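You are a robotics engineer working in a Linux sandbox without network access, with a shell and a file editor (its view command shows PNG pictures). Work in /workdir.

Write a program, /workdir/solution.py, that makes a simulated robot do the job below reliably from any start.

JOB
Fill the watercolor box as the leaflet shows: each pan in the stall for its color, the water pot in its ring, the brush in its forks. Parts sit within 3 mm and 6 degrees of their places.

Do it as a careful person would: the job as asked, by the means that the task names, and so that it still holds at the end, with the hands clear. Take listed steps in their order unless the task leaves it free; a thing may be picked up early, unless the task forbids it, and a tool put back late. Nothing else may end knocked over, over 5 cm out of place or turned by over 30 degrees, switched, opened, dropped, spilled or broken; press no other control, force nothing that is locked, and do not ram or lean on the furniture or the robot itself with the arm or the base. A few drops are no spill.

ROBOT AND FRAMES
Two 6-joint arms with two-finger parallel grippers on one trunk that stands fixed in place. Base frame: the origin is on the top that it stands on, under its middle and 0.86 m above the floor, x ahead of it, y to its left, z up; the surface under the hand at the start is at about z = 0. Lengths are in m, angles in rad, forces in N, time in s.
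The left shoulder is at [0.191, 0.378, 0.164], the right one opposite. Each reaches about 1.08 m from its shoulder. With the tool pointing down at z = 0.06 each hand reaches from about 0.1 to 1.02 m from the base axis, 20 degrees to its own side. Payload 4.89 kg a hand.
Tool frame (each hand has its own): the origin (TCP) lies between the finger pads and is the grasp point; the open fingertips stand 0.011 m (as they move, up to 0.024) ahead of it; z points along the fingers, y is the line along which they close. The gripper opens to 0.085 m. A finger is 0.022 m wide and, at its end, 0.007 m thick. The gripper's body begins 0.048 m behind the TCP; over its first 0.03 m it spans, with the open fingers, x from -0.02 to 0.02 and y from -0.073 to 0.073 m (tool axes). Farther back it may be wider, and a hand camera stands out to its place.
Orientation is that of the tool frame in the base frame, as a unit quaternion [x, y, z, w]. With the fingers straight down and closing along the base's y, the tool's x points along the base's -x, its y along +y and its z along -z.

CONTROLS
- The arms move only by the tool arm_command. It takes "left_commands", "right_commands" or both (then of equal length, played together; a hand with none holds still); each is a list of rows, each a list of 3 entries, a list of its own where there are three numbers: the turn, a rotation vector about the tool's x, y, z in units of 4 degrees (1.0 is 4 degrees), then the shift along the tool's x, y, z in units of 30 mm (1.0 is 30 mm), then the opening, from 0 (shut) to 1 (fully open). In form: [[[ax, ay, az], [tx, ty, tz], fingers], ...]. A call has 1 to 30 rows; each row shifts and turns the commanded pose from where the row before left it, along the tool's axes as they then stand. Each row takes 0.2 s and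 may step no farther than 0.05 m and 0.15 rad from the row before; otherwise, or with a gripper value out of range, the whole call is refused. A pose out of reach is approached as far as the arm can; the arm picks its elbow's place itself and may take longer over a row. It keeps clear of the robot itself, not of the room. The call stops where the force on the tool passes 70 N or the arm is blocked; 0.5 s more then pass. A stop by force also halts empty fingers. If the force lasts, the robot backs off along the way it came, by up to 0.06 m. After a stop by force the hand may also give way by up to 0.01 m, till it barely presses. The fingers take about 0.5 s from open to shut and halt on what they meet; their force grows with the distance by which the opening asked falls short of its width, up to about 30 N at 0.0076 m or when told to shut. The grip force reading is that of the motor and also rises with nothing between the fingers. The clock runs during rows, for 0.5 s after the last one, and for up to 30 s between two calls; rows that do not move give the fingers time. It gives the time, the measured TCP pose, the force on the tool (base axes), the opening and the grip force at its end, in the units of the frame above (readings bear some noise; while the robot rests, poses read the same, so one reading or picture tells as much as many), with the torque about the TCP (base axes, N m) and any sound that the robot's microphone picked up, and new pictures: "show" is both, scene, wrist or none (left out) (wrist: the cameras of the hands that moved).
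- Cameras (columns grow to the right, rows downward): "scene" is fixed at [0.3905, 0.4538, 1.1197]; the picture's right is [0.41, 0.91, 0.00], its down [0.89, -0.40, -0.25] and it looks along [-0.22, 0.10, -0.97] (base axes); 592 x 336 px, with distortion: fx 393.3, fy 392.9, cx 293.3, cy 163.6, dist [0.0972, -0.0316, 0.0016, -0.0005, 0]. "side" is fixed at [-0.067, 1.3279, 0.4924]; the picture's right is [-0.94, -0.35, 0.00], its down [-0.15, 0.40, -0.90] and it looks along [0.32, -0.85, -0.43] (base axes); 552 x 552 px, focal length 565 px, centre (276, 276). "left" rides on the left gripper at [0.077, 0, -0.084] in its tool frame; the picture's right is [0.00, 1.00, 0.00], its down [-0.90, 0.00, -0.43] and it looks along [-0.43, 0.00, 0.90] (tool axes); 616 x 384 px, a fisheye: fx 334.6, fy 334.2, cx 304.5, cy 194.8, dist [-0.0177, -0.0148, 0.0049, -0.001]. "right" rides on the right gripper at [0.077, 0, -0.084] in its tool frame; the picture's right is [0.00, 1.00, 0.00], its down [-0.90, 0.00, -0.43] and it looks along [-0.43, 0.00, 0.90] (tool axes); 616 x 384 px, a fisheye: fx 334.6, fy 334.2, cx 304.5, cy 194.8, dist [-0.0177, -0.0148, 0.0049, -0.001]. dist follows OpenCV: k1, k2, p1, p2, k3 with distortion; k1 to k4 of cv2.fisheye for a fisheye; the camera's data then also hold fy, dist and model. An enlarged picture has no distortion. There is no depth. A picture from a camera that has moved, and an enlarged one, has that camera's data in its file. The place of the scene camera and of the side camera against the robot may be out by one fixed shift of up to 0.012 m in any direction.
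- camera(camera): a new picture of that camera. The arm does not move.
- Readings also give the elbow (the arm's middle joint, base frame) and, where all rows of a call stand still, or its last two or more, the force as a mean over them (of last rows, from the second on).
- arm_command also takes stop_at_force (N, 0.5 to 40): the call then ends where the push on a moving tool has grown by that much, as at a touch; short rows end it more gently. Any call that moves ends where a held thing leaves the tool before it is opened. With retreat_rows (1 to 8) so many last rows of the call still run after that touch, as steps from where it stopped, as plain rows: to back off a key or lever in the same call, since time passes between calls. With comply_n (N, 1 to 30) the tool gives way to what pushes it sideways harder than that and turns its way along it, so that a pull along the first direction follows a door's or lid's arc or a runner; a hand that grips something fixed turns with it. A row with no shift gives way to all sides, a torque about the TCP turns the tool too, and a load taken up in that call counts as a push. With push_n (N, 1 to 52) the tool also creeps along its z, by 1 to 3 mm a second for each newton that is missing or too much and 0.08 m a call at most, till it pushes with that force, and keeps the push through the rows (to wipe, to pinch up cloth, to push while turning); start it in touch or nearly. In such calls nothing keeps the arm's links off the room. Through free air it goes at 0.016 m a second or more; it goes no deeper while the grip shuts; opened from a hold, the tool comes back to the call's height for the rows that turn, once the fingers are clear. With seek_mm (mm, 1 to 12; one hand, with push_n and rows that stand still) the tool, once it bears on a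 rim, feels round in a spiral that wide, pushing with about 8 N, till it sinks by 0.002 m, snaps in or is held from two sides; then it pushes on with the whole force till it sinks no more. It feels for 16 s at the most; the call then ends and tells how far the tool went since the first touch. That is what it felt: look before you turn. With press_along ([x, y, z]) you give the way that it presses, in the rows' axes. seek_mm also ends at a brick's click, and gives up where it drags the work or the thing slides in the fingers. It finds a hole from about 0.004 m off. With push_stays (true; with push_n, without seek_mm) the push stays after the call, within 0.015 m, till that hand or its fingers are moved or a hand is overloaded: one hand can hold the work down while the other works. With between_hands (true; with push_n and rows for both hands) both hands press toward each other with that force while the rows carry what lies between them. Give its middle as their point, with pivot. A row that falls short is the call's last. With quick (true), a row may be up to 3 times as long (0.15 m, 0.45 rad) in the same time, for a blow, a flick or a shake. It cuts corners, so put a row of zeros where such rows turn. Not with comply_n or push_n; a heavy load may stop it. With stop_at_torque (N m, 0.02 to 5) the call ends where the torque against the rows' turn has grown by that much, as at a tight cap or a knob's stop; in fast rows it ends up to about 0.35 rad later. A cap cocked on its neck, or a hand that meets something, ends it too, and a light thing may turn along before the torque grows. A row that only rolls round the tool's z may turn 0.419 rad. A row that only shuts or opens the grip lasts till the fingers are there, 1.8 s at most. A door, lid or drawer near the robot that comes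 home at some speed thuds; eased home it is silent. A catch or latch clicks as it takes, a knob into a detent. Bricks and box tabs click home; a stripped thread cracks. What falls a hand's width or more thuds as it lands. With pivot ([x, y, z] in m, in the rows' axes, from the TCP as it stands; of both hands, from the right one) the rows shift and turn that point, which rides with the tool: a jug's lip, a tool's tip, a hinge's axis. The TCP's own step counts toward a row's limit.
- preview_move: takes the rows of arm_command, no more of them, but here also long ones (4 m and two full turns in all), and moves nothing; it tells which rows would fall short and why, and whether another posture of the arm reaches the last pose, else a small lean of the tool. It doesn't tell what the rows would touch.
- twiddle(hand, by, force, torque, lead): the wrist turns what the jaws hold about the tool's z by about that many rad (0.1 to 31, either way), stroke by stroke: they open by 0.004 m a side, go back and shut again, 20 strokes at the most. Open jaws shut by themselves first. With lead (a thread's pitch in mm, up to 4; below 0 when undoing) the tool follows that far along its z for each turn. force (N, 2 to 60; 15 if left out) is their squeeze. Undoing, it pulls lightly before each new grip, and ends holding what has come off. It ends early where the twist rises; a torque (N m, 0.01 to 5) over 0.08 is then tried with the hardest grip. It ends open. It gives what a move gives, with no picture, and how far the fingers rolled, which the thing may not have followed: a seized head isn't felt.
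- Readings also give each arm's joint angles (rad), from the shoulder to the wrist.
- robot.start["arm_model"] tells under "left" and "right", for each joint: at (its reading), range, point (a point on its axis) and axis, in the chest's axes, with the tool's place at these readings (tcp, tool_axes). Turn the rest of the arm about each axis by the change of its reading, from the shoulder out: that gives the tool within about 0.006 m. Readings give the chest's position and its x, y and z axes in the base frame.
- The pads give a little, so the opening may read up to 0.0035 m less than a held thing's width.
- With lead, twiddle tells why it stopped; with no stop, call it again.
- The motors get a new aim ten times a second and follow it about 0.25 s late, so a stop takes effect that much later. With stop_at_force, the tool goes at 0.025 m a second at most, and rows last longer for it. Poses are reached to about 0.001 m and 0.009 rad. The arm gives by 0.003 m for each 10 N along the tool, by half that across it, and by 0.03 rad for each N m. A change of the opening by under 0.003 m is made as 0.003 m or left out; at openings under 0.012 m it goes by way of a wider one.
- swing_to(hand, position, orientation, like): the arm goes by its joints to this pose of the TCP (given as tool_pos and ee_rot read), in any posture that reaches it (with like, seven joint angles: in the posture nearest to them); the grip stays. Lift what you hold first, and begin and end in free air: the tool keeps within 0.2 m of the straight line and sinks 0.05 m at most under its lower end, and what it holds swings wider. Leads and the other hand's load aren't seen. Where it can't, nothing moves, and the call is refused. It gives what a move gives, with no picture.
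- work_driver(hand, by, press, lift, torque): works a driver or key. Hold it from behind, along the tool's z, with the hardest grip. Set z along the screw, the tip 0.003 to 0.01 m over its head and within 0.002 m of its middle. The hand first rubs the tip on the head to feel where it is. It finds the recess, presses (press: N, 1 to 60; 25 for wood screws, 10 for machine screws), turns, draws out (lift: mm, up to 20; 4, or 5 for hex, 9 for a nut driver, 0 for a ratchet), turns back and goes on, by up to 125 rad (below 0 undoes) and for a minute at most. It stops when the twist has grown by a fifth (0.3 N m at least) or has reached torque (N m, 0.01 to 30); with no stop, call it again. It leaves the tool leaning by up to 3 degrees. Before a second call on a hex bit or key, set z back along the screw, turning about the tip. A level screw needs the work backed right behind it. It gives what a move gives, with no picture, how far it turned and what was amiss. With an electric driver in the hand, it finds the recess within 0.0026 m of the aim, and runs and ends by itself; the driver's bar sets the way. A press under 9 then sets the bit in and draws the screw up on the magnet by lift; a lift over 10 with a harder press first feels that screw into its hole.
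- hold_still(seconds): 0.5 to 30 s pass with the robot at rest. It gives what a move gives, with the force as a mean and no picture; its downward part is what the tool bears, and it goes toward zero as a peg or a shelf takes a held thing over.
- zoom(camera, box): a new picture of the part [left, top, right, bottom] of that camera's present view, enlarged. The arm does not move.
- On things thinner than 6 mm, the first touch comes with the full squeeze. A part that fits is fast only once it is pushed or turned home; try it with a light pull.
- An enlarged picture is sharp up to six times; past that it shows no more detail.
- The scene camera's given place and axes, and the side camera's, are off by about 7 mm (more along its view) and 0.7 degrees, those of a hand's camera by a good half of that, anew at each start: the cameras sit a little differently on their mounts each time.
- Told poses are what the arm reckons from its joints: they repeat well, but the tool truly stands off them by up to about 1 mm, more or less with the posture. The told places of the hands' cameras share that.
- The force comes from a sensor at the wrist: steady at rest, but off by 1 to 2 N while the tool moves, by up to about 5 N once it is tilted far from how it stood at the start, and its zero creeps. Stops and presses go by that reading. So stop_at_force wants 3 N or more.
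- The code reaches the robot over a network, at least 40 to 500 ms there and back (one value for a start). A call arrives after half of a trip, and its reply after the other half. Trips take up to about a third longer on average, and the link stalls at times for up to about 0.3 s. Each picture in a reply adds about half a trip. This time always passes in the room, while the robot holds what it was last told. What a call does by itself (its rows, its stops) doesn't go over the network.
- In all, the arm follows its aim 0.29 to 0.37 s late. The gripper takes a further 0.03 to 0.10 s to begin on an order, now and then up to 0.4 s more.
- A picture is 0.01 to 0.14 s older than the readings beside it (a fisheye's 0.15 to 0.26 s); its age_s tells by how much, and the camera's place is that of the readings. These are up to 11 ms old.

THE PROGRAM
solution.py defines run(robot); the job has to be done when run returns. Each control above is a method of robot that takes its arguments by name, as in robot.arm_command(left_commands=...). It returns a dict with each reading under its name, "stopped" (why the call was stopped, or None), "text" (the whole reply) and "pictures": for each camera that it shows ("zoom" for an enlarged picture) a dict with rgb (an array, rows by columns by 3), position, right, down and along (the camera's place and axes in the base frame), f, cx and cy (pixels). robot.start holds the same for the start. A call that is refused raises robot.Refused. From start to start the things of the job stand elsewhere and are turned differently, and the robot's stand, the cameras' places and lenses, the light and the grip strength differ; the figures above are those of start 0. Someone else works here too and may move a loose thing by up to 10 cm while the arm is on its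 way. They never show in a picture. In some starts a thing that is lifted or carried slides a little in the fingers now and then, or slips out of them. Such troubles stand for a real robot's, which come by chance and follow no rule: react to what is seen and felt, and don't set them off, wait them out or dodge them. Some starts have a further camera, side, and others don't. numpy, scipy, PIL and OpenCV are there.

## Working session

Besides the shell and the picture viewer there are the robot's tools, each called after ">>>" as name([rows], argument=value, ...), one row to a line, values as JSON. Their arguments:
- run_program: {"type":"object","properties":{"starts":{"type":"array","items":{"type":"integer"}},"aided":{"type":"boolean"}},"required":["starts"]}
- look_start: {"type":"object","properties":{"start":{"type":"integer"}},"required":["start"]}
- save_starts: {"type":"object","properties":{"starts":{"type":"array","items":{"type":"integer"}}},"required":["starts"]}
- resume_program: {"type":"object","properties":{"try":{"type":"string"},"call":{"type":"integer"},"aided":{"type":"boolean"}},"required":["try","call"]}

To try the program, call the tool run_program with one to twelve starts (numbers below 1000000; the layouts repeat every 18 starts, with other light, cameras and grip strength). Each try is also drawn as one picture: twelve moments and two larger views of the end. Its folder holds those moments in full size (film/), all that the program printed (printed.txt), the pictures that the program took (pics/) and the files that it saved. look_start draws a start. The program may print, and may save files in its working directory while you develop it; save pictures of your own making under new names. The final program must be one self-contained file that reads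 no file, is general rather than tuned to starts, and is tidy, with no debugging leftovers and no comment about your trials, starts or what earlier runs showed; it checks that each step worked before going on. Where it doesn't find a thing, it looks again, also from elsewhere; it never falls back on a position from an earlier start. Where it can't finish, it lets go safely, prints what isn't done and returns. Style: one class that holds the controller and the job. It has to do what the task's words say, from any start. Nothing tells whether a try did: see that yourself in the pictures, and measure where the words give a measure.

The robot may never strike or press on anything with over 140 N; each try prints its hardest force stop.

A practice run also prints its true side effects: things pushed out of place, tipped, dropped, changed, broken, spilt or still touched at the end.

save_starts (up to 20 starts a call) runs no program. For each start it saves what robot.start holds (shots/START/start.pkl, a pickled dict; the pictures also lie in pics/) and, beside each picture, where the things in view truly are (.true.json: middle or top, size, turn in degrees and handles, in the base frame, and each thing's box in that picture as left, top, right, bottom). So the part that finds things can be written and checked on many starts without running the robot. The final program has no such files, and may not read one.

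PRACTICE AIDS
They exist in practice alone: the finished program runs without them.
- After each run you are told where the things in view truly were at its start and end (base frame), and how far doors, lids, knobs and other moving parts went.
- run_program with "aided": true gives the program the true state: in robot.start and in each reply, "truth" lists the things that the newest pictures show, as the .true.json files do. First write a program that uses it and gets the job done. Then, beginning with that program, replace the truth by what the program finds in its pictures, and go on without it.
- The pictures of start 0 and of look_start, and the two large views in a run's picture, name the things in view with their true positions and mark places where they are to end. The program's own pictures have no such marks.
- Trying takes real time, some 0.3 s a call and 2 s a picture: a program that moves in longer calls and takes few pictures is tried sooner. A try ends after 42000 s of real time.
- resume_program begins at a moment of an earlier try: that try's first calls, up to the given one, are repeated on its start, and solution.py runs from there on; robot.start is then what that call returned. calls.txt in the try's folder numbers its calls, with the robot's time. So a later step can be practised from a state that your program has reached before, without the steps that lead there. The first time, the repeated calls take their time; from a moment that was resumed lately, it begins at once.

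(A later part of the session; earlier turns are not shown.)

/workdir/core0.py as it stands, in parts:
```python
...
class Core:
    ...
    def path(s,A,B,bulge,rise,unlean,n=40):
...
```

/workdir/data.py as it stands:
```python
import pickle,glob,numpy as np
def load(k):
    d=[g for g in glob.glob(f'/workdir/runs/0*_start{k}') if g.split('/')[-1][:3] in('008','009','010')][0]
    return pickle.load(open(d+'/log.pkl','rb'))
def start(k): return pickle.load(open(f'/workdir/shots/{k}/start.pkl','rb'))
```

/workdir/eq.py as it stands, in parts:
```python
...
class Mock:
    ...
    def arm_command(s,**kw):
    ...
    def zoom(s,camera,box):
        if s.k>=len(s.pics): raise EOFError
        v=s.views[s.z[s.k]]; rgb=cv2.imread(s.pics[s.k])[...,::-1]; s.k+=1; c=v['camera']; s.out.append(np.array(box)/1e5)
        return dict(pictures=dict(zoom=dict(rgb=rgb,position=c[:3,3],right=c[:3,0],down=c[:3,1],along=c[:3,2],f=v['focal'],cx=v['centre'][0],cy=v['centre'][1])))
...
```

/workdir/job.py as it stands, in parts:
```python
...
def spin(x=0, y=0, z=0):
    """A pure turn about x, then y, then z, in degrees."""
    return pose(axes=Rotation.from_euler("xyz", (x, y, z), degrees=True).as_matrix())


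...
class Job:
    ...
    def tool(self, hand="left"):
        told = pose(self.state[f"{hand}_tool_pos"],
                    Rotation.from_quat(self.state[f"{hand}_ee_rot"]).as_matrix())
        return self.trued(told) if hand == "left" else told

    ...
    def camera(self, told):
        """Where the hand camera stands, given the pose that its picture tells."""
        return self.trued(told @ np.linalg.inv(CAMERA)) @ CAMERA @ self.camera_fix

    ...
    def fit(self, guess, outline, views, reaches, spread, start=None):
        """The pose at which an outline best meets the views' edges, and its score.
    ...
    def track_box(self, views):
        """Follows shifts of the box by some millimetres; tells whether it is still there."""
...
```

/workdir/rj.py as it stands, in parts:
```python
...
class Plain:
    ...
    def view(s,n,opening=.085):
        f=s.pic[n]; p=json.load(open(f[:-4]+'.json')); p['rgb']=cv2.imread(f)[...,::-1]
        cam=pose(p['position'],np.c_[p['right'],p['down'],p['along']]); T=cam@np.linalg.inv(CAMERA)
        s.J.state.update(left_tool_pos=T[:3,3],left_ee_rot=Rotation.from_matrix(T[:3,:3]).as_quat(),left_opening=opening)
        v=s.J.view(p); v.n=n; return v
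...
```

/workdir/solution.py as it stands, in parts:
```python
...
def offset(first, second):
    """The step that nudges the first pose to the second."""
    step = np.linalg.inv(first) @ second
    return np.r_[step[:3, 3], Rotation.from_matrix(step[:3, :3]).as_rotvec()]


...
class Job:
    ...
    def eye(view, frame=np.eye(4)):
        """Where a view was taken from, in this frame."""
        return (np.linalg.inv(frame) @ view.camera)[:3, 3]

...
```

>>> run_program(starts=[254,255,256,257,258,259,260,261,262,263,264,265])

```text
start 254: the program ran to its end; ended at 830 s after 326 calls; force stops 0; side effects: none; picture: runs/023_start254/film.png
truly, at the start (base frame, m): paint pan middle [0.225, 0.313, 0.016], turned -25.0 degrees; paint pan middle [0.41, 0.721, 0.013], turned -36.0 degrees; paint pan middle [0.15, 0.217, 0.013], turned 111.0 degrees; paint pan middle [0.175, 0.814, 0.016], turned -180.0 degrees; paint pan middle [0.33, 0.669, 0.016], turned -126.0 degrees; paint pan middle [0.406, 0.371, 0.014], turned 56.0 degrees; paint pan middle [0.385, 0.798, 0.016], turned 148.0 degrees; paint pan middle [0.229, 0.197, 0.013], turned 37.0 degrees; paint pan middle [0.346, 0.733, 0.016], turned -127.0 degrees; paint pan middle [0.164, 0.315, 0.016], turned -80.0 degrees; water pot middle [0.315, 0.822, 0.025], turned 26.0 degrees; pocket brush middle [0.356, 0.308, 0.013], turned -90.0 degrees; yellow t-shirt middle [0.242, 0.97, 0.032], its own corners (two of the hem, then the upper outer ends) [[0.186, 0.932, 0.001], [0.226, 0.953, 0.001], [0.322, 0.922, 0.005], [0.203, 1.061, 0.001]], the middle of its top edge [0.318, 1.017, 0.009], 23% lying open; airbrush colour cup middle [0.38, 0.91, 0.016], turned 90.0 degrees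; airbrush colour cup middle [0.38, 0.97, 0.016], turned 90.0 degrees; glass mulling slab middle [0.52, -0.05, 0.005], turned -90.0 degrees
truly, at the end (base frame, m): paint pan middle [0.259, 0.603, 0.02], turned 91.0 degrees; paint pan middle [0.259, 0.574, 0.02], turned 91.0 degrees; paint pan middle [0.259, 0.546, 0.02], turned -89.0 degrees; paint pan middle [0.259, 0.519, 0.02], turned -89.0 degrees; paint pan middle [0.26, 0.491, 0.02], turned 91.0 degrees; paint pan middle [0.196, 0.602, 0.02], turned 91.0 degrees; paint pan middle [0.197, 0.574, 0.02], turned 91.0 degrees; paint pan middle [0.197, 0.546, 0.02], turned 91.0 degrees; paint pan middle [0.197, 0.518, 0.02], turned 91.0 degrees; paint pan middle [0.198, 0.49, 0.02], turned -89.0 degrees; water pot middle [0.254, 0.444, 0.029], turned -33.0 degrees; pocket brush middle [0.228, 0.531, 0.028], turned -90.0 degrees; watercolor box middle [0.278, 0.519, 0.02], turned -89.0 degrees; watercolor parts board middle [0.278, 0.518, 0.006], turned -89.0 degrees; watercolor leaflet middle [0.552, 0.565, 0.133], turned -94.0 degrees; airbrush colour cup middle [0.38, 0.91, 0.016], turned 90.0 degrees
truly, parts that move: brush spinner crank turns from 0 (shut) to 360 (open) degrees: 0 at the start, 0 to 0 on the way, 0 at the end; ultrasonic run key slides from 0 (shut) to 4 (open) mm: -0 at the start, -0 to -0 on the way, -0 at the end
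The box is filled.

start 255: the program ran to its end; ended at 730 s after 304 calls; force stops 0; side effects: none; picture: runs/023_start255/film.png
truly, at the start (base frame, m): paint pan middle [0.412, 0.238, 0.013], turned -140.0 degrees; paint pan middle [0.24, 0.847, 0.012], turned 63.0 degrees; paint pan middle [0.336, 0.203, 0.014], turned -163.0 degrees; paint pan middle [0.334, 0.73, 0.016], turned -12.0 degrees; paint pan middle [0.413, 0.715, 0.008], turned -178.0 degrees; paint pan middle [0.146, 0.22, 0.013], turned 65.0 degrees; paint pan middle [0.415, 0.84, 0.008], turned 58.0 degrees; paint pan middle [0.309, 0.272, 0.016], turned -94.0 degrees; paint pan middle [0.301, 0.668, 0.016], turned -96.0 degrees; paint pan middle [0.228, 0.202, 0.014], turned -40.0 degrees; water pot middle [0.212, 0.672, 0.025], turned -118.0 degrees; pocket brush middle [0.356, 0.308, 0.013], turned -90.0 degrees; watercolor leaflet middle [0.561, 0.511, 0.133], turned -89.0 degrees; ink bottle middle [0.762, 0.113, 0.321], turned -71.0 degrees; ink bottle middle [0.767, 0.063, 0.321], turned -89.0 degrees; ink bottle middle [0.78, -0.007, 0.321], turned -59.0 degrees
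truly, at the end (base frame, m): paint pan middle [0.261, 0.604, 0.02], turned 90.0 degrees; paint pan middle [0.262, 0.576, 0.02], turned -90.0 degrees; paint pan middle [0.262, 0.547, 0.02], turned -90.0 degrees; paint pan middle [0.262, 0.519, 0.02], turned -90.0 degrees; paint pan middle [0.262, 0.492, 0.02], turned 90.0 degrees; paint pan middle [0.199, 0.603, 0.02], turned -90.0 degrees; paint pan middle [0.2, 0.575, 0.02], turned -90.0 degrees; paint pan middle [0.2, 0.547, 0.02], turned 90.0 degrees; paint pan middle [0.2, 0.519, 0.02], turned -90.0 degrees; paint pan middle [0.2, 0.491, 0.02], turned -90.0 degrees; water pot middle [0.255, 0.445, 0.029], turned -168.0 degrees; pocket brush middle [0.231, 0.531, 0.028], turned -90.0 degrees; watercolor box middle [0.28, 0.52, 0.02], turned -90.0 degrees; watercolor parts board middle [0.28, 0.52, 0.006], turned -90.0 degrees; painting bench top left drawer middle [0.277, 0.68, -0.13], slid to 0.0 (shut 0.0, open 0.601); airbrush colour cup middle [0.38, 0.91, 0.016], turned 90.0 degrees
truly, parts that move: brush spinner crank turns from 0 (shut) to 360 (open) degrees: 0 at the start, 0 to 0 on the way, 0 at the end; ultrasonic run key slides from 0 (shut) to 4 (open) mm: -0 at the start, -0 to -0 on the way, -0 at the end; painting bench top left drawer slides from 0 (shut) to 601 (open) mm: 0 at the start, 0 to 0 on the way, 0 at the end; painting bench top right drawer slides from 0 (shut) to 601 (open) mm: 0 at the start, 0 to 0 on the way, 0 at the end; painting bench bottom left drawer slides from 0 (shut) to 601 (open) mm: 0 at the start, 0 to 0 on the way, 0 at the end; painting bench bottom right drawer slides from 0 (shut) to 601 (open) mm: 0 at the start, 0 to 0 on the way, 0 at the end
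The box is filled.

start 256: the program ran to its end; ended at 749 s after 327 calls; force stops 0; side effects: none; picture: runs/023_start256/film.png
truly, at the start (base frame, m): paint pan middle [0.291, 0.288, 0.016], turned 31.0 degrees; paint pan middle [0.163, 0.769, 0.016], turned -89.0 degrees; paint pan middle [0.238, 0.216, 0.016], turned -77.0 degrees; paint pan middle [0.343, 0.672, 0.016], turned -173.0 degrees; paint pan middle [0.145, 0.838, 0.008], turned -16.0 degrees; paint pan middle [0.15, 0.286, 0.012], turned -180.0 degrees; paint pan middle [0.264, 0.824, 0.016], turned -134.0 degrees; paint pan middle [0.166, 0.233, 0.016], turned -135.0 degrees; paint pan middle [0.365, 0.821, 0.016], turned 120.0 degrees; paint pan middle [0.294, 0.689, 0.016], turned -71.0 degrees; water pot middle [0.183, 0.697, 0.025], turned 127.0 degrees; pocket brush middle [0.356, 0.308, 0.013], turned -90.0 degrees; glass muller middle [0.33, -0.05, 0.05], turned 90.0 degrees; airbrush colour cup middle [0.38, 0.91, 0.016], turned 90.0 degrees; airbrush colour cup middle [0.38, 0.97, 0.016], turned 90.0 degrees; ultrasonic run key middle [0.471, 0.858, 0.03], slid to -0.0 (shut 0.0, open 0.004)
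truly, at the end (base frame, m): paint pan middle [0.263, 0.603, 0.02], turned 90.0 degrees; paint pan middle [0.262, 0.575, 0.02], turned -90.0 degrees; paint pan middle [0.263, 0.548, 0.02], turned 90.0 degrees; paint pan middle [0.263, 0.52, 0.02], turned -90.0 degrees; paint pan middle [0.262, 0.491, 0.02], turned -90.0 degrees; paint pan middle [0.2, 0.603, 0.02], turned 90.0 degrees; paint pan middle [0.201, 0.575, 0.02], turned -90.0 degrees; paint pan middle [0.2, 0.547, 0.02], turned 91.0 degrees; paint pan middle [0.201, 0.519, 0.02], turned -90.0 degrees; paint pan middle [0.201, 0.491, 0.02], turned -90.0 degrees; water pot middle [0.256, 0.445, 0.029], turned 61.0 degrees; pocket brush middle [0.231, 0.532, 0.028], turned -91.0 degrees; watercolor box middle [0.281, 0.52, 0.02], turned -90.0 degrees; watercolor parts board middle [0.28, 0.52, 0.006], turned -90.0 degrees; watercolor leaflet middle [0.549, 0.552, 0.133], turned -97.0 degrees; airbrush colour cup middle [0.38, 0.91, 0.016], turned 90.0 degrees
truly, parts that move: ultrasonic run key slides from 0 (shut) to 4 (open) mm: -0 at the start, -0 to -0 on the way, -0 at the end; brush spinner crank turns from 0 (shut) to 360 (open) degrees: 0 at the start, 0 to 0 on the way, 0 at the end
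brown pan: it isn't held as it should be
The box is filled.

start 257: the program ran to its end; ended at 768 s after 354 calls; force stops 0; side effects: none; picture: runs/023_start257/film.png
truly, at the start (base frame, m): paint pan middle [0.317, 0.256, 0.016], turned 30.0 degrees; paint pan middle [0.213, 0.799, 0.016], turned 50.0 degrees; paint pan middle [0.404, 0.25, 0.015], turned -74.0 degrees; paint pan middle [0.413, 0.779, 0.012], turned 1.0 degrees; paint pan middle [0.205, 0.672, 0.016], turned -88.0 degrees; paint pan middle [0.163, 0.217, 0.016], turned -70.0 degrees; paint pan middle [0.344, 0.747, 0.016], turned 98.0 degrees; paint pan middle [0.414, 0.347, 0.013], turned 59.0 degrees; paint pan middle [0.257, 0.687, 0.016], turned 70.0 degrees; paint pan middle [0.241, 0.381, 0.016], turned -73.0 degrees; water pot middle [0.311, 0.807, 0.025], turned -54.0 degrees; pocket brush middle [0.356, 0.308, 0.013], turned -90.0 degrees; ink bottle middle [0.767, 0.063, 0.321], turned -89.0 degrees; ink bottle middle [0.78, -0.007, 0.321], turned -59.0 degrees; ink bottle middle [0.762, 0.113, 0.321], turned -71.0 degrees; ink bottle middle [0.776, -0.065, 0.321], turned -103.0 degrees
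truly, at the end (base frame, m): paint pan middle [0.261, 0.604, 0.02], turned 90.0 degrees; paint pan middle [0.261, 0.575, 0.02], turned -90.0 degrees; paint pan middle [0.261, 0.548, 0.02], turned 90.0 degrees; paint pan middle [0.261, 0.519, 0.02], turned -90.0 degrees; paint pan middle [0.261, 0.491, 0.02], turned -90.0 degrees; paint pan middle [0.199, 0.603, 0.02], turned 90.0 degrees; paint pan middle [0.2, 0.575, 0.02], turned -90.0 degrees; paint pan middle [0.199, 0.547, 0.02], turned 90.0 degrees; paint pan middle [0.199, 0.519, 0.02], turned 90.0 degrees; paint pan middle [0.2, 0.491, 0.02], turned -91.0 degrees; water pot middle [0.254, 0.444, 0.029], turned -106.0 degrees; pocket brush middle [0.23, 0.532, 0.028], turned -90.0 degrees; watercolor box middle [0.279, 0.519, 0.02], turned -90.0 degrees; watercolor parts board middle [0.28, 0.52, 0.006], turned -90.0 degrees; airbrush colour cup middle [0.38, 0.91, 0.016], turned 90.0 degrees; yellow t-shirt middle [0.242, 0.97, 0.032], its own corners (two of the hem, then the upper outer ends) [[0.186, 0.932, 0.001], [0.226, 0.953, 0.001], [0.322, 0.922, 0.005], [0.203, 1.061, 0.001]], the middle of its top edge [0.318, 1.017, 0.009], 23% lying open
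truly, parts that move: ultrasonic run key slides from 0 (shut) to 4 (open) mm: -0 at the start, -0 to -0 on the way, -0 at the end; brush spinner crank turns from 0 (shut) to 360 (open) degrees: 0 at the start, 0 to 0 on the way, 0 at the end
The box is filled.

start 258: the program ran to its end; ended at 764 s after 334 calls; force stops 0; side effects: none; picture: runs/023_start258/film.png
truly, at the start (base frame, m): paint pan middle [0.275, 0.368, 0.016], turned -98.0 degrees; paint pan middle [0.234, 0.759, 0.016], turned 44.0 degrees; paint pan middle [0.273, 0.206, 0.015], turned 160.0 degrees; paint pan middle [0.357, 0.673, 0.016], turned -9.0 degrees; paint pan middle [0.145, 0.799, 0.012], turned -10.0 degrees; paint pan middle [0.305, 0.302, 0.016], turned -68.0 degrees; paint pan middle [0.321, 0.775, 0.016], turned 75.0 degrees; paint pan middle [0.208, 0.318, 0.016], turned 131.0 degrees; paint pan middle [0.214, 0.68, 0.016], turned -115.0 degrees; paint pan middle [0.182, 0.226, 0.016], turned -158.0 degrees; water pot middle [0.282, 0.838, 0.023], turned 8.0 degrees; pocket brush middle [0.356, 0.308, 0.013], turned -90.0 degrees; airbrush colour cup middle [0.38, 0.91, 0.016], turned 90.0 degrees; glass muller middle [0.33, -0.05, 0.05], turned 90.0 degrees; airbrush colour cup middle [0.38, 0.97, 0.016], turned 90.0 degrees; yellow t-shirt middle [0.242, 0.97, 0.032], its own corners (two of the hem, then the upper outer ends) [[0.186, 0.932, 0.001], [0.226, 0.953, 0.001], [0.322, 0.922, 0.005], [0.203, 1.061, 0.001]], the middle of its top edge [0.318, 1.017, 0.009], 23% lying open
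truly, at the end (base frame, m): paint pan middle [0.262, 0.601, 0.02], turned 90.0 degrees; paint pan middle [0.262, 0.574, 0.02], turned 90.0 degrees; paint pan middle [0.263, 0.546, 0.02], turned 91.0 degrees; paint pan middle [0.262, 0.518, 0.02], turned -90.0 degrees; paint pan middle [0.263, 0.49, 0.02], turned -90.0 degrees; paint pan middle [0.2, 0.602, 0.02], turned 90.0 degrees; paint pan middle [0.201, 0.573, 0.02], turned 90.0 degrees; paint pan middle [0.2, 0.545, 0.02], turned -90.0 degrees; paint pan middle [0.201, 0.517, 0.02], turned -90.0 degrees; paint pan middle [0.201, 0.49, 0.02], turned -90.0 degrees; water pot middle [0.256, 0.443, 0.029], turned 137.0 degrees; pocket brush middle [0.231, 0.53, 0.028], turned -90.0 degrees; watercolor box middle [0.281, 0.518, 0.02], turned -90.0 degrees; watercolor parts board middle [0.281, 0.518, 0.006], turned -90.0 degrees; painting bench top left drawer middle [0.277, 0.68, -0.13], slid to 0.0 (shut 0.0, open 0.601); watercolor leaflet middle [0.549, 0.567, 0.133], turned -85.0 degrees
truly, parts that move: ultrasonic run key slides from 0 (shut) to 4 (open) mm: -0 at the start, -0 to -0 on the way, -0 at the end; brush spinner crank turns from 0 (shut) to 360 (open) degrees: 0 at the start, 0 to 0 on the way, 0 at the end; painting bench top left drawer slides from 0 (shut) to 601 (open) mm: 0 at the start, 0 to 0 on the way, 0 at the end; paint shaker switch turns from 0 (shut) to 36 (open) degrees: -0 at the start, -0 to -0 on the way, -0 at the end; paint shaker cup turns from 0 (shut) to 360 (open) degrees: -0 at the start, -0 to -0 on the way, -0 at the end; painting bench top right drawer slides from 0 (shut) to 601 (open) mm: 0 at the start, 0 to 0 on the way, 0 at the end; painting bench bottom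 right drawer slides from 0 (shut) to 601 (open) mm: 0 at the start, 0 to 0 on the way, 0 at the end; painting bench bottom left drawer slides from 0 (shut) to 601 (open) mm: 0 at the start, 0 to 0 on the way, 0 at the end
The box is filled.

start 259: the program ran to its end; ended at 671 s after 301 calls; force stops 0; side effects: none; picture: runs/023_start259/film.png
truly, at the start (base frame, m): paint pan middle [0.244, 0.374, 0.016], turned 172.0 degrees; paint pan middle [0.41, 0.758, 0.013], turned 60.0 degrees; paint pan middle [0.295, 0.204, 0.014], turned -50.0 degrees; paint pan middle [0.246, 0.761, 0.016], turned 153.0 degrees; paint pan middle [0.243, 0.825, 0.016], turned -173.0 degrees; paint pan middle [0.273, 0.284, 0.016], turned -116.0 degrees; paint pan middle [0.393, 0.672, 0.016], turned -106.0 degrees; paint pan middle [0.221, 0.197, 0.013], turned -122.0 degrees; paint pan middle [0.307, 0.789, 0.016], turned -160.0 degrees; paint pan middle [0.182, 0.339, 0.016], turned 154.0 degrees; water pot middle [0.306, 0.676, 0.025], turned 123.0 degrees; pocket brush middle [0.356, 0.308, 0.013], turned -90.0 degrees; glass muller middle [0.33, -0.05, 0.05], turned 90.0 degrees; watercolor leaflet middle [0.585, 0.518, 0.133], turned -103.0 degrees; rinsing jar middle [0.49, 0.23, 0.05], turned 90.0 degrees; paint rag middle [0.256, 0.092, 0.001], its own corners [[0.336, 0.02, 0.001], [0.328, 0.168, 0.003], [0.181, 0.162, 0.003], [0.189, 0.015, 0.002]], 100% lying open
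truly, at the end (base frame, m): paint pan middle [0.262, 0.603, 0.02], turned -90.0 degrees; paint pan middle [0.262, 0.575, 0.02], turned -90.0 degrees; paint pan middle [0.262, 0.548, 0.02], turned -90.0 degrees; paint pan middle [0.262, 0.52, 0.02], turned -91.0 degrees; paint pan middle [0.262, 0.491, 0.02], turned 90.0 degrees; paint pan middle [0.2, 0.604, 0.02], turned -90.0 degrees; paint pan middle [0.2, 0.575, 0.02], turned 90.0 degrees; paint pan middle [0.2, 0.548, 0.02], turned -90.0 degrees; paint pan middle [0.201, 0.519, 0.02], turned 90.0 degrees; paint pan middle [0.2, 0.491, 0.02], turned 90.0 degrees; water pot middle [0.255, 0.444, 0.029], turned 83.0 degrees; pocket brush middle [0.23, 0.532, 0.028], turned -90.0 degrees; watercolor box middle [0.28, 0.519, 0.02], turned -90.0 degrees; watercolor parts board middle [0.28, 0.52, 0.006], turned -90.0 degrees; painting bench top left drawer middle [0.277, 0.68, -0.13], slid to 0.0 (shut 0.0, open 0.601); airbrush colour cup middle [0.38, 0.91, 0.016], turned 90.0 degrees
truly, parts that move: brush spinner crank turns from 0 (shut) to 360 (open) degrees: 0 at the start, 0 to 0 on the way, 0 at the end; ultrasonic run key slides from 0 (shut) to 4 (open) mm: -0 at the start, -0 to -0 on the way, -0 at the end; painting bench top left drawer slides from 0 (shut) to 601 (open) mm: 0 at the start, 0 to 0 on the way, 0 at the end; painting bench top right drawer slides from 0 (shut) to 601 (open) mm: 0 at the start, 0 to 0 on the way, 0 at the end
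The box is filled.

start 260: the program ran to its end; ended at 744 s after 298 calls; force stops 0; side effects: none; picture: runs/023_start260/film.png
truly, at the start (base frame, m): paint pan middle [0.322, 0.349, 0.016], turned 174.0 degrees; paint pan middle [0.297, 0.846, 0.012], turned 16.0 degrees; paint pan middle [0.231, 0.31, 0.016], turned -10.0 degrees; paint pan middle [0.357, 0.679, 0.016], turned 121.0 degrees; paint pan middle [0.408, 0.8, 0.014], turned -62.0 degrees; paint pan middle [0.197, 0.373, 0.016], turned 157.0 degrees; paint pan middle [0.36, 0.731, 0.016], turned 4.0 degrees; paint pan middle [0.205, 0.202, 0.014], turned 47.0 degrees; paint pan middle [0.264, 0.368, 0.016], turned 33.0 degrees; paint pan middle [0.312, 0.256, 0.016], turned -72.0 degrees; water pot middle [0.3, 0.764, 0.025], turned 126.0 degrees; pocket brush middle [0.356, 0.308, 0.013], turned -90.0 degrees; ink bottle middle [0.762, 0.113, 0.321], turned -71.0 degrees; ink bottle middle [0.767, 0.063, 0.321], turned -89.0 degrees; yellow t-shirt middle [0.242, 0.97, 0.032], its own corners (two of the hem, then the upper outer ends) [[0.186, 0.932, 0.001], [0.226, 0.953, 0.001], [0.322, 0.922, 0.005], [0.203, 1.061, 0.001]], the middle of its top edge [0.318, 1.017, 0.009], 23% lying open; rinsing jar middle [0.49, 0.23, 0.05], turned 90.0 degrees
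truly, at the end (base frame, m): paint pan middle [0.262, 0.604, 0.02], turned -90.0 degrees; paint pan middle [0.262, 0.577, 0.02], turned 90.0 degrees; paint pan middle [0.262, 0.549, 0.02], turned 90.0 degrees; paint pan middle [0.262, 0.52, 0.02], turned 90.0 degrees; paint pan middle [0.262, 0.493, 0.02], turned 90.0 degrees; paint pan middle [0.2, 0.605, 0.02], turned -90.0 degrees; paint pan middle [0.2, 0.577, 0.02], turned 90.0 degrees; paint pan middle [0.2, 0.548, 0.02], turned 90.0 degrees; paint pan middle [0.2, 0.521, 0.02], turned 90.0 degrees; paint pan middle [0.201, 0.492, 0.02], turned -90.0 degrees; water pot middle [0.255, 0.446, 0.029], turned 73.0 degrees; pocket brush middle [0.231, 0.533, 0.028], turned -90.0 degrees; watercolor box middle [0.28, 0.521, 0.02], turned -90.0 degrees; watercolor parts board middle [0.28, 0.52, 0.006], turned -90.0 degrees; airbrush colour cup middle [0.38, 0.91, 0.016], turned 90.0 degrees; yellow t-shirt middle [0.242, 0.97, 0.032], its own corners (two of the hem, then the upper outer ends) [[0.186, 0.932, 0.001], [0.226, 0.953, 0.001], [0.322, 0.922, 0.005], [0.203, 1.061, 0.001]], the middle of its top edge [0.318, 1.017, 0.009], 23% lying open
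truly, parts that move: brush spinner crank turns from 0 (shut) to 360 (open) degrees: 0 at the start, 0 to 0 on the way, 0 at the end; ultrasonic run key slides from 0 (shut) to 4 (open) mm: -0 at the start, -0 to -0 on the way, -0 at the end
teal pan: it isn't held as it should be
The box is filled.

start 261: the program ran to its end; ended at 744 s after 333 calls; force stops 0; side effects: none; picture: runs/023_start261/film.png
truly, at the start (base frame, m): paint pan middle [0.405, 0.377, 0.015], turned 121.0 degrees; paint pan middle [0.279, 0.782, 0.016], turned -89.0 degrees; paint pan middle [0.143, 0.227, 0.008], turned -167.0 degrees; paint pan middle [0.302, 0.669, 0.016], turned -129.0 degrees; paint pan middle [0.197, 0.729, 0.016], turned 26.0 degrees; paint pan middle [0.258, 0.271, 0.016], turned 22.0 degrees; paint pan middle [0.13, 0.722, 0.008], turned -54.0 degrees; paint pan middle [0.344, 0.199, 0.013], turned -146.0 degrees; paint pan middle [0.264, 0.841, 0.013], turned 33.0 degrees; paint pan middle [0.184, 0.323, 0.016], turned -37.0 degrees; water pot middle [0.388, 0.775, 0.025], turned -137.0 degrees; pocket brush middle [0.356, 0.308, 0.013], turned -90.0 degrees; airbrush colour cup middle [0.38, 0.91, 0.016], turned 90.0 degrees; airbrush colour cup middle [0.38, 0.97, 0.016], turned 90.0 degrees; yellow t-shirt middle [0.242, 0.97, 0.032], its own corners (two of the hem, then the upper outer ends) [[0.186, 0.932, 0.001], [0.226, 0.953, 0.001], [0.322, 0.922, 0.005], [0.203, 1.061, 0.001]], the middle of its top edge [0.318, 1.017, 0.009], 23% lying open; ultrasonic run key middle [0.471, 0.858, 0.03], slid to -0.0 (shut 0.0, open 0.004)
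truly, at the end (base frame, m): paint pan middle [0.259, 0.602, 0.02], turned -90.0 degrees; paint pan middle [0.258, 0.574, 0.02], turned -90.0 degrees; paint pan middle [0.259, 0.546, 0.02], turned -90.0 degrees; paint pan middle [0.259, 0.518, 0.02], turned -90.0 degrees; paint pan middle [0.259, 0.49, 0.02], turned -90.0 degrees; paint pan middle [0.196, 0.602, 0.02], turned 90.0 degrees; paint pan middle [0.197, 0.573, 0.02], turned -90.0 degrees; paint pan middle [0.197, 0.546, 0.02], turned -90.0 degrees; paint pan middle [0.197, 0.518, 0.02], turned -90.0 degrees; paint pan middle [0.197, 0.49, 0.02], turned -89.0 degrees; water pot middle [0.252, 0.443, 0.029], turned 111.0 degrees; pocket brush middle [0.228, 0.531, 0.028], turned -90.0 degrees; watercolor box middle [0.277, 0.518, 0.02], turned -90.0 degrees; watercolor parts board middle [0.278, 0.518, 0.006], turned -90.0 degrees; airbrush colour cup middle [0.38, 0.91, 0.016], turned 90.0 degrees; yellow t-shirt middle [0.242, 0.97, 0.032], its own corners (two of the hem, then the upper outer ends) [[0.186, 0.932, 0.001], [0.226, 0.953, 0.001], [0.322, 0.922, 0.005], [0.203, 1.061, 0.001]], the middle of its top edge [0.318, 1.017, 0.009], 23% lying open
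truly, parts that move: ultrasonic run key slides from 0 (shut) to 4 (open) mm: -0 at the start, -0 to -0 on the way, -0 at the end; brush spinner crank turns from 0 (shut) to 360 (open) degrees: 0 at the start, 0 to 0 on the way, 0 at the end
red pan: the hand didn't get there
The box is filled.

start 262: the program ran to its end; ended at 789 s after 322 calls; force stops 0; side effects: none; picture: runs/023_start262/film.png
truly, at the start (base frame, m): paint pan middle [0.398, 0.341, 0.016], turned -139.0 degrees; paint pan middle [0.383, 0.707, 0.016], turned 5.0 degrees; paint pan middle [0.195, 0.378, 0.016], turned -44.0 degrees; paint pan middle [0.303, 0.672, 0.016], turned -25.0 degrees; paint pan middle [0.269, 0.78, 0.016], turned -149.0 degrees; paint pan middle [0.259, 0.269, 0.016], turned 175.0 degrees; paint pan middle [0.191, 0.757, 0.016], turned -39.0 degrees; paint pan middle [0.163, 0.212, 0.016], turned -35.0 degrees; paint pan middle [0.337, 0.794, 0.016], turned 95.0 degrees; paint pan middle [0.317, 0.283, 0.016], turned -33.0 degrees; water pot middle [0.394, 0.807, 0.025], turned -84.0 degrees; pocket brush middle [0.356, 0.308, 0.013], turned -90.0 degrees; glass mulling slab middle [0.52, -0.05, 0.005], turned -90.0 degrees; glass muller middle [0.33, -0.05, 0.05], turned 90.0 degrees; rinsing jar middle [0.49, 0.23, 0.05], turned 90.0 degrees; ink bottle middle [0.762, 0.113, 0.321], turned -71.0 degrees
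truly, at the end (base frame, m): paint pan middle [0.259, 0.6, 0.02], turned 91.0 degrees; paint pan middle [0.259, 0.572, 0.02], turned 91.0 degrees; paint pan middle [0.26, 0.544, 0.02], turned 91.0 degrees; paint pan middle [0.261, 0.516, 0.02], turned -90.0 degrees; paint pan middle [0.26, 0.488, 0.02], turned 91.0 degrees; paint pan middle [0.197, 0.599, 0.02], turned -89.0 degrees; paint pan middle [0.197, 0.57, 0.02], turned -89.0 degrees; paint pan middle [0.198, 0.543, 0.02], turned 91.0 degrees; paint pan middle [0.198, 0.514, 0.02], turned -89.0 degrees; paint pan middle [0.198, 0.487, 0.02], turned -89.0 degrees; water pot middle [0.255, 0.44, 0.029], turned 156.0 degrees; pocket brush middle [0.228, 0.528, 0.028], turned -90.0 degrees; watercolor box middle [0.278, 0.516, 0.02], turned -89.0 degrees; watercolor parts board middle [0.278, 0.517, 0.006], turned -89.0 degrees; painting bench top left drawer middle [0.277, 0.68, -0.13], slid to 0.0 (shut 0.0, open 0.601); watercolor leaflet middle [0.562, 0.57, 0.133], turned -86.0 degrees
truly, parts that move: brush spinner crank turns from 0 (shut) to 360 (open) degrees: 0 at the start, 0 to 0 on the way, 0 at the end; ultrasonic run key slides from 0 (shut) to 4 (open) mm: -0 at the start, -0 to -0 on the way, -0 at the end; painting bench top left drawer slides from 0 (shut) to 601 (open) mm: 0 at the start, 0 to 0 on the way, 0 at the end; painting bench top right drawer slides from 0 (shut) to 601 (open) mm: 0 at the start, 0 to 0 on the way, 0 at the end; painting bench bottom left drawer slides from 0 (shut) to 601 (open) mm: 0 at the start, 0 to 0 on the way, 0 at the end; painting bench bottom right drawer slides from 0 (shut) to 601 (open) mm: 0 at the start, 0 to 0 on the way, 0 at the end
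black pan: it isn't where it was
The box is filled.

start 263: the program ran to its end; ended at 819 s after 307 calls; force stops 0; side effects: none; picture: runs/023_start263/film.png
truly, at the start (base frame, m): paint pan middle [0.41, 0.311, 0.013], turned -130.0 degrees; paint pan middle [0.18, 0.677, 0.016], turned -89.0 degrees; paint pan middle [0.259, 0.222, 0.016], turned 24.0 degrees; paint pan middle [0.269, 0.767, 0.016], turned -133.0 degrees; paint pan middle [0.186, 0.787, 0.016], turned 76.0 degrees; paint pan middle [0.3, 0.288, 0.016], turned 111.0 degrees; paint pan middle [0.334, 0.796, 0.016], turned 73.0 degrees; paint pan middle [0.154, 0.222, 0.014], turned 27.0 degrees; paint pan middle [0.313, 0.677, 0.016], turned -32.0 degrees; paint pan middle [0.26, 0.37, 0.016], turned 131.0 degrees; water pot middle [0.388, 0.705, 0.025], turned 25.0 degrees; pocket brush middle [0.356, 0.308, 0.013], turned -90.0 degrees; airbrush colour cup middle [0.38, 0.91, 0.016], turned 90.0 degrees; airbrush colour cup middle [0.38, 0.97, 0.016], turned 90.0 degrees; ultrasonic run key middle [0.471, 0.858, 0.03], slid to -0.0 (shut 0.0, open 0.004); yellow t-shirt middle [0.242, 0.97, 0.032], its own corners (two of the hem, then the upper outer ends) [[0.186, 0.932, 0.001], [0.226, 0.953, 0.001], [0.322, 0.922, 0.005], [0.203, 1.061, 0.001]], the middle of its top edge [0.318, 1.017, 0.009], 23% lying open
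truly, at the end (base frame, m): paint pan middle [0.261, 0.602, 0.02], turned 90.0 degrees; paint pan middle [0.261, 0.574, 0.02], turned -90.0 degrees; paint pan middle [0.262, 0.546, 0.02], turned 90.0 degrees; paint pan middle [0.262, 0.518, 0.02], turned -90.0 degrees; paint pan middle [0.262, 0.49, 0.02], turned -89.0 degrees; paint pan middle [0.2, 0.602, 0.02], turned -90.0 degrees; paint pan middle [0.2, 0.574, 0.02], turned 90.0 degrees; paint pan middle [0.2, 0.546, 0.02], turned 90.0 degrees; paint pan middle [0.2, 0.518, 0.02], turned -90.0 degrees; paint pan middle [0.2, 0.49, 0.02], turned 90.0 degrees; water pot middle [0.255, 0.443, 0.029], turned -87.0 degrees; pocket brush middle [0.231, 0.531, 0.028], turned -90.0 degrees; watercolor box middle [0.28, 0.518, 0.02], turned -90.0 degrees; watercolor parts board middle [0.28, 0.519, 0.006], turned -90.0 degrees; airbrush colour cup middle [0.38, 0.91, 0.016], turned 90.0 degrees; yellow t-shirt middle [0.242, 0.97, 0.032], its own corners (two of the hem, then the upper outer ends) [[0.186, 0.932, 0.001], [0.226, 0.953, 0.001], [0.322, 0.922, 0.005], [0.203, 1.061, 0.001]], the middle of its top edge [0.318, 1.017, 0.009], 23% lying open
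truly, parts that move: ultrasonic run key slides from 0 (shut) to 4 (open) mm: -0 at the start, -0 to -0 on the way, -0 at the end; brush spinner crank turns from 0 (shut) to 360 (open) degrees: 0 at the start, 0 to 0 on the way, 0 at the end
The box is filled.

start 264: the program ran to its end; ended at 720 s after 324 calls; force stops 0; side effects: none; picture: runs/023_start264/film.png
truly, at the start (base frame, m): paint pan middle [0.3, 0.277, 0.016], turned 166.0 degrees; paint pan middle [0.247, 0.676, 0.016], turned -180.0 degrees; paint pan middle [0.398, 0.3, 0.016], turned -143.0 degrees; paint pan middle [0.352, 0.665, 0.016], turned 42.0 degrees; paint pan middle [0.332, 0.837, 0.014], turned 170.0 degrees; paint pan middle [0.237, 0.2, 0.013], turned 131.0 degrees; paint pan middle [0.346, 0.758, 0.016], turned -39.0 degrees; paint pan middle [0.171, 0.292, 0.016], turned -179.0 degrees; paint pan middle [0.232, 0.815, 0.016], turned 74.0 degrees; paint pan middle [0.317, 0.331, 0.016], turned -172.0 degrees; water pot middle [0.195, 0.674, 0.025], turned -10.0 degrees; pocket brush middle [0.356, 0.308, 0.013], turned -90.0 degrees; airbrush colour cup middle [0.38, 0.91, 0.016], turned 90.0 degrees; airbrush colour cup middle [0.38, 0.97, 0.016], turned 90.0 degrees; yellow t-shirt middle [0.242, 0.97, 0.032], its own corners (two of the hem, then the upper outer ends) [[0.186, 0.932, 0.001], [0.226, 0.953, 0.001], [0.322, 0.922, 0.005], [0.203, 1.061, 0.001]], the middle of its top edge [0.318, 1.017, 0.009], 23% lying open; ultrasonic run key middle [0.471, 0.858, 0.03], slid to -0.0 (shut 0.0, open 0.004)
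truly, at the end (base frame, m): paint pan middle [0.261, 0.605, 0.02], turned -90.0 degrees; paint pan middle [0.261, 0.577, 0.02], turned 90.0 degrees; paint pan middle [0.26, 0.549, 0.02], turned 90.0 degrees; paint pan middle [0.261, 0.52, 0.02], turned 90.0 degrees; paint pan middle [0.26, 0.493, 0.02], turned -90.0 degrees; paint pan middle [0.198, 0.605, 0.02], turned 90.0 degrees; paint pan middle [0.199, 0.576, 0.02], turned -90.0 degrees; paint pan middle [0.199, 0.548, 0.02], turned -90.0 degrees; paint pan middle [0.199, 0.52, 0.02], turned 90.0 degrees; paint pan middle [0.199, 0.492, 0.02], turned -90.0 degrees; water pot middle [0.253, 0.446, 0.029], turned -75.0 degrees; pocket brush middle [0.23, 0.533, 0.028], turned -90.0 degrees; watercolor box middle [0.279, 0.52, 0.02], turned -90.0 degrees; watercolor parts board middle [0.279, 0.52, 0.006], turned -90.0 degrees; watercolor leaflet middle [0.555, 0.584, 0.133], turned -87.0 degrees; airbrush colour cup middle [0.38, 0.91, 0.016], turned 90.0 degrees
truly, parts that move: ultrasonic run key slides from 0 (shut) to 4 (open) mm: -0 at the start, -0 to -0 on the way, -0 at the end; brush spinner crank turns from 0 (shut) to 360 (open) degrees: 0 at the start, 0 to 0 on the way, 0 at the end
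brown pan: it isn't where it was
The box is filled.

start 265: the program ran to its end; ended at 758 s after 349 calls; force stops 0; side effects: none; picture: runs/023_start265/film.png
truly, at the start (base frame, m): paint pan middle [0.408, 0.328, 0.014], turned -144.0 degrees; paint pan middle [0.267, 0.726, 0.016], turned -68.0 degrees; paint pan middle [0.292, 0.227, 0.016], turned 151.0 degrees; paint pan middle [0.381, 0.811, 0.016], turned -131.0 degrees; paint pan middle [0.156, 0.844, 0.012], turned -49.0 degrees; paint pan middle [0.166, 0.331, 0.016], turned 49.0 degrees; paint pan middle [0.384, 0.752, 0.016], turned -12.0 degrees; paint pan middle [0.157, 0.199, 0.013], turned -17.0 degrees; paint pan middle [0.171, 0.767, 0.016], turned -161.0 degrees; paint pan middle [0.221, 0.323, 0.016], turned -140.0 degrees; water pot middle [0.271, 0.784, 0.025], turned -126.0 degrees; pocket brush middle [0.356, 0.308, 0.013], turned -90.0 degrees; glass muller middle [0.33, -0.05, 0.05], turned 90.0 degrees; paint rag middle [0.256, 0.092, 0.001], its own corners [[0.336, 0.02, 0.001], [0.328, 0.168, 0.003], [0.181, 0.162, 0.003], [0.189, 0.015, 0.002]], 100% lying open; rinsing jar middle [0.49, 0.23, 0.05], turned 90.0 degrees; airbrush colour cup middle [0.38, 0.91, 0.016], turned 90.0 degrees
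truly, at the end (base frame, m): paint pan middle [0.262, 0.604, 0.02], turned 90.0 degrees; paint pan middle [0.262, 0.576, 0.02], turned 90.0 degrees; paint pan middle [0.263, 0.548, 0.02], turned -90.0 degrees; paint pan middle [0.262, 0.52, 0.02], turned 90.0 degrees; paint pan middle [0.262, 0.492, 0.02], turned 90.0 degrees; paint pan middle [0.2, 0.604, 0.02], turned 90.0 degrees; paint pan middle [0.2, 0.576, 0.02], turned -90.0 degrees; paint pan middle [0.201, 0.548, 0.02], turned -90.0 degrees; paint pan middle [0.201, 0.52, 0.02], turned -90.0 degrees; paint pan middle [0.2, 0.492, 0.02], turned -90.0 degrees; water pot middle [0.255, 0.445, 0.029], turned 159.0 degrees; pocket brush middle [0.231, 0.533, 0.028], turned -90.0 degrees; watercolor box middle [0.28, 0.52, 0.02], turned -90.0 degrees; watercolor parts board middle [0.28, 0.52, 0.006], turned -90.0 degrees; painting bench top left drawer middle [0.277, 0.68, -0.13], slid to 0.0 (shut 0.0, open 0.601); airbrush colour cup middle [0.38, 0.91, 0.016], turned 90.0 degrees
truly, parts that move: ultrasonic run key slides from 0 (shut) to 4 (open) mm: -0 at the start, -0 to -0 on the way, -0 at the end; brush spinner crank turns from 0 (shut) to 360 (open) degrees: 0 at the start, 0 to 0 on the way, 0 at the end; painting bench top left drawer slides from 0 (shut) to 601 (open) mm: 0 at the start, 0 to 0 on the way, 0 at the end; painting bench bottom left drawer slides from 0 (shut) to 601 (open) mm: 0 at the start, 0 to 0 on the way, 0 at the end; painting bench top right drawer slides from 0 (shut) to 601 (open) mm: 0 at the start, 0 to 0 on the way, 0 at the end; painting bench bottom right drawer slides from 0 (shut) to 601 (open) mm: 0 at the start, 0 to 0 on the way, 0 at the end
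The box is filled.
```

```bash
cd /workdir && export OMP_NUM_THREADS=1 OPENBLAS_NUM_THREADS=1 && cat > sk.py <<'E'
from rj import *
for g in sorted(glob.glob('runs/02[0123]_*')):
    L=[l.split() for l in open(g+'/calls.txt')]; t={int(l[0]):float(l[1]) for l in L}; Z=[int(l[0]) for l in L if l[-1]=='zoom']
    T=[n for n in Z if n-1 in Z]; S=[(k,n,round(t[n+2]-t[n+1],1),round(t[n+3]-t[n+2],1)) for k,n in enumerate(T) if n+3 in t and t[n+3]-t[n+2]>2.6]
    if S: print(g[5:],len(T),S)
E
python sk.py; python - <<'E'
from rj import *
for k in range(254,266):
    R=Plain('023_start%d'%k); J=R.J
    print(k,'box',(J.box[:3,3]-(.23065,.52,.012))*1000,'fix',offset(np.eye(4),J.camera_fix)*1000,'joints',J.joint_errors*1000)
E
```

```text
020_start223 12 [(3, 105, 2.0, 4.8)]
020_start226 12 [(1, 67, 1.5, 3.7)]
020_start227 15 [(7, 209, 2.0, 18.1), (9, 252, 2.1, 7.8), (10, 270, 1.7, 8.9), (11, 288, 2.1, 9.2), (12, 321, 2.1, 13.4), (13, 339, 1.4, 6.2)]
020_start229 12 [(7, 196, 1.9, 8.8)]
021_start231 12 [(10, 314, 2.1, 10.0)]
021_start239 15 [(2, 108, 2.1, 7.9), (3, 146, 2.1, 9.7), (5, 189, 1.9, 9.8), (6, 207, 1.9, 7.0), (7, 225, 2.0, 6.1), (8, 247, 2.2, 6.8), (9, 269, 2.2, 9.6), (10, 307, 2.1, 7.8), (12, 350, 1.6, 5.4)]
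021_start240 12 [(10, 487, 1.4, 4.4)]
022_start250 28 [(2, 105, 2.0, 11.5), (3, 127, 1.9, 3.8), (4, 149, 1.9, 18.0), (5, 167, 1.9, 6.4), (6, 190, 1.6, 7.9), (7, 209, 1.8, 7.2), (8, 227, 2.0, 4.8), (9, 245, 1.8, 4.7), (10, 283, 1.7, 4.7), (11, 306, 1.9, 4.7), (12, 328, 1.8, 4.9), (13, 367, 1.8, 4.8), (14, 389, 1.4, 5.0)]
022_start253 12 [(10, 273, 2.0, 9.3)]
023_start254 12 [(9, 267, 2.3, 18.1)]
023_start256 12 [(3, 109, 2.1, 5.8)]
023_start258 12 [(8, 253, 2.3, 17.9)]
023_start260 12 [(10, 260, 2.1, 8.1)]
023_start261 12 [(3, 111, 2.0, 17.8), (7, 232, 2.0, 6.6)]
023_start262 12 [(1, 67, 1.4, 4.6), (6, 194, 2.3, 18.0), (10, 284, 2.1, 7.6)]
023_start263 12 [(2, 96, 2.4, 18.0)]
023_start264 12 [(1, 75, 1.5, 3.2), (3, 123, 2.0, 7.3)]
254 box [-0.79  0.04 -0.07] fix [-0.55  2.88  2.77 -0.25  4.07  2.24] joints [-0.24  0.5  -0.1  -0.13]
255 box [ 0.85  0.8  -0.6 ] fix [-0.25  3.65  0.07 -1.61  9.55 -3.78] joints [ 0.04 -0.45  0.49  0.34]
256 box [ 0.51  1.09 -0.  ] fix [-2.2  -2.07  8.19  3.41  0.22  5.09] joints [-0.08  0.14  0.21 -0.42]
257 box [-0.37 -0.8  -0.4 ] fix [ 0.79  0.05  1.6  -3.42  2.02  2.76] joints [-0.42  0.33  0.52 -0.35]
258 box [-0.61  0.12  0.49] fix [-1.72 -2.56  6.13 -5.71 -0.21 -0.53] joints [ 0.54 -0.03 -0.31  0.21]
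259 box [0.75 0.47 0.43] fix [  1.57  -1.37 -11.81  -0.52   0.18   3.65] joints [ 0.26 -0.34 -0.91  0.22]
260 box [-0.18 -0.05  0.  ] fix [-1.76  1.38  0.32 -1.56  3.88  5.07] joints [-0.1  -0.51  0.22 -0.6 ]
261 box [ 0.53 -0.72  0.47] fix [ 2.22 -3.75  5.76  2.15  4.52  1.07] joints [ 0.62 -0.23 -0.03  0.86]
262 box [-0.48 -0.32 -0.1 ] fix [-1.58 -0.21 -3.15 -1.15  2.79 -5.36] joints [-0.4  -0.02  1.46  2.03]
263 box [1.44 0.02 0.33] fix [ 1.37 -2.02 -2.22  3.14  2.88  2.47] joints [0.41 0.15 0.92 0.35]
264 box [0.5  0.76 0.34] fix [-1.83 -0.57  7.79  3.58  3.63 -0.93] joints [-0.41  0.4   0.35  0.45]
265 box [-0.13  1.13 -0.04] fix [-0.77 -0.42  1.18  0.41  4.77  4.24] joints [-0.   -0.17  0.23 -0.76]
```

```bash
cd /workdir && export OMP_NUM_THREADS=1 OPENBLAS_NUM_THREADS=1 && cat > tb2.py <<'E'
from rj import *
def rel(J,p,T):
    S=np.linalg.inv(J.box@p.seat)@T
    if S[0,0]<0: S=S@spin(z=180)
    o=offset(np.eye(4),S); return np.r_[o[:3]*1000,np.degrees(o[3:])]
for k,kk in ((254,9),(256,3),(258,8),(260,10),(261,3),(262,1),(263,2),(264,1)):
    R=Plain('023_start%d'%k); J=R.J; B0=J.box.copy(); T=[n for n in R.z if n-1 in R.z]; wins=[]
    for i,n in enumerate(T[:kk+1]):
        for p in J.parts[:i]: p.pose,p.done=J.box@p.seat,True
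        v=R.view(n,.03)
        a=J.fit(J.box,J.box_outline,[v],(2,1,.5),(0.0007,0.0007,0.0003,0.002,0.002,0.004))
        b=J.fit(J.box,J.box_outline,[v],(5,3,2,1,.5),(0.003,0.003,0.0003,0.002,0.002,0.01))
        if b[1]-.12>max(.5,a[1]): wins.append(n)
        J.track_box([v])
    t=J.tool(); lean=np.degrees(np.arccos(-t[2,2]))
    print(k,J.parts[kk].name,'wide won at',wins,'score %.2f'%a[1],'box est - true start',((J.box[:3,3]-(.23065,.52,.012))*1000),'lean %.0f'%lean,'jaws',t[:2,1].round(1))
E
python tb2.py
cat > solution.py <<'E'
import numpy as np, sys
sys.path.insert(0,'/workdir')
from scipy.spatial.transform import Rotation
def run(robot):
    s=robot.start; print(s['text'][:1200])
    robot.zoom(camera='left',box=[200,150,420,384])
    for c in ('side',):
        try: robot.camera(camera=c)
        except Exception as e: print(e)
    R=Rotation.from_quat(s['left_ee_rot']).as_matrix()
    op=max(0,(round(s['left_opening']*1000/12)*12-8)/85)
    r=robot.arm_command(left_commands=[[[0,0,0],[0,0,0],op]]*3,push_n=6,seek_mm=4,press_along=(-R[2]).tolist())
    print(r['text'][:1500]); print('moved',(np.array(r['left_tool_pos'])-s['left_tool_pos'])*1000)
    robot.zoom(camera='left',box=[200,150,420,384])
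E
```

```text
254 blue pan wide won at [] score 0.56 box est - true start [-0.67 -0.02 -0.07] lean 5 jaws [-1.  0.]
256 red pan wide won at [] score 0.95 box est - true start [ 0.85  1.02 -0.  ] lean 15 jaws [-1. -0.]
258 green pan wide won at [] score 0.96 box est - true start [-0.87  0.76  0.49] lean 35 jaws [-1.  0.]
260 water pot wide won at [] score 0.90 box est - true start [-0.25 -0.46  0.  ] lean 20 jaws [-0.5  0.9]
261 red pan wide won at [] score 0.80 box est - true start [ 0.32 -0.82  0.47] lean 20 jaws [1. 0.]
262 orange pan wide won at [] score 0.92 box est - true start [-0.81 -0.02 -0.1 ] lean 5 jaws [-1. -0.]
263 pink pan wide won at [] score 0.86 box est - true start [ 1.57 -0.05  0.33] lean 15 jaws [-1. -0.]
264 orange pan wide won at [] score 0.87 box est - true start [0.38 0.37 0.34] lean 5 jaws [-1. -0.]
```

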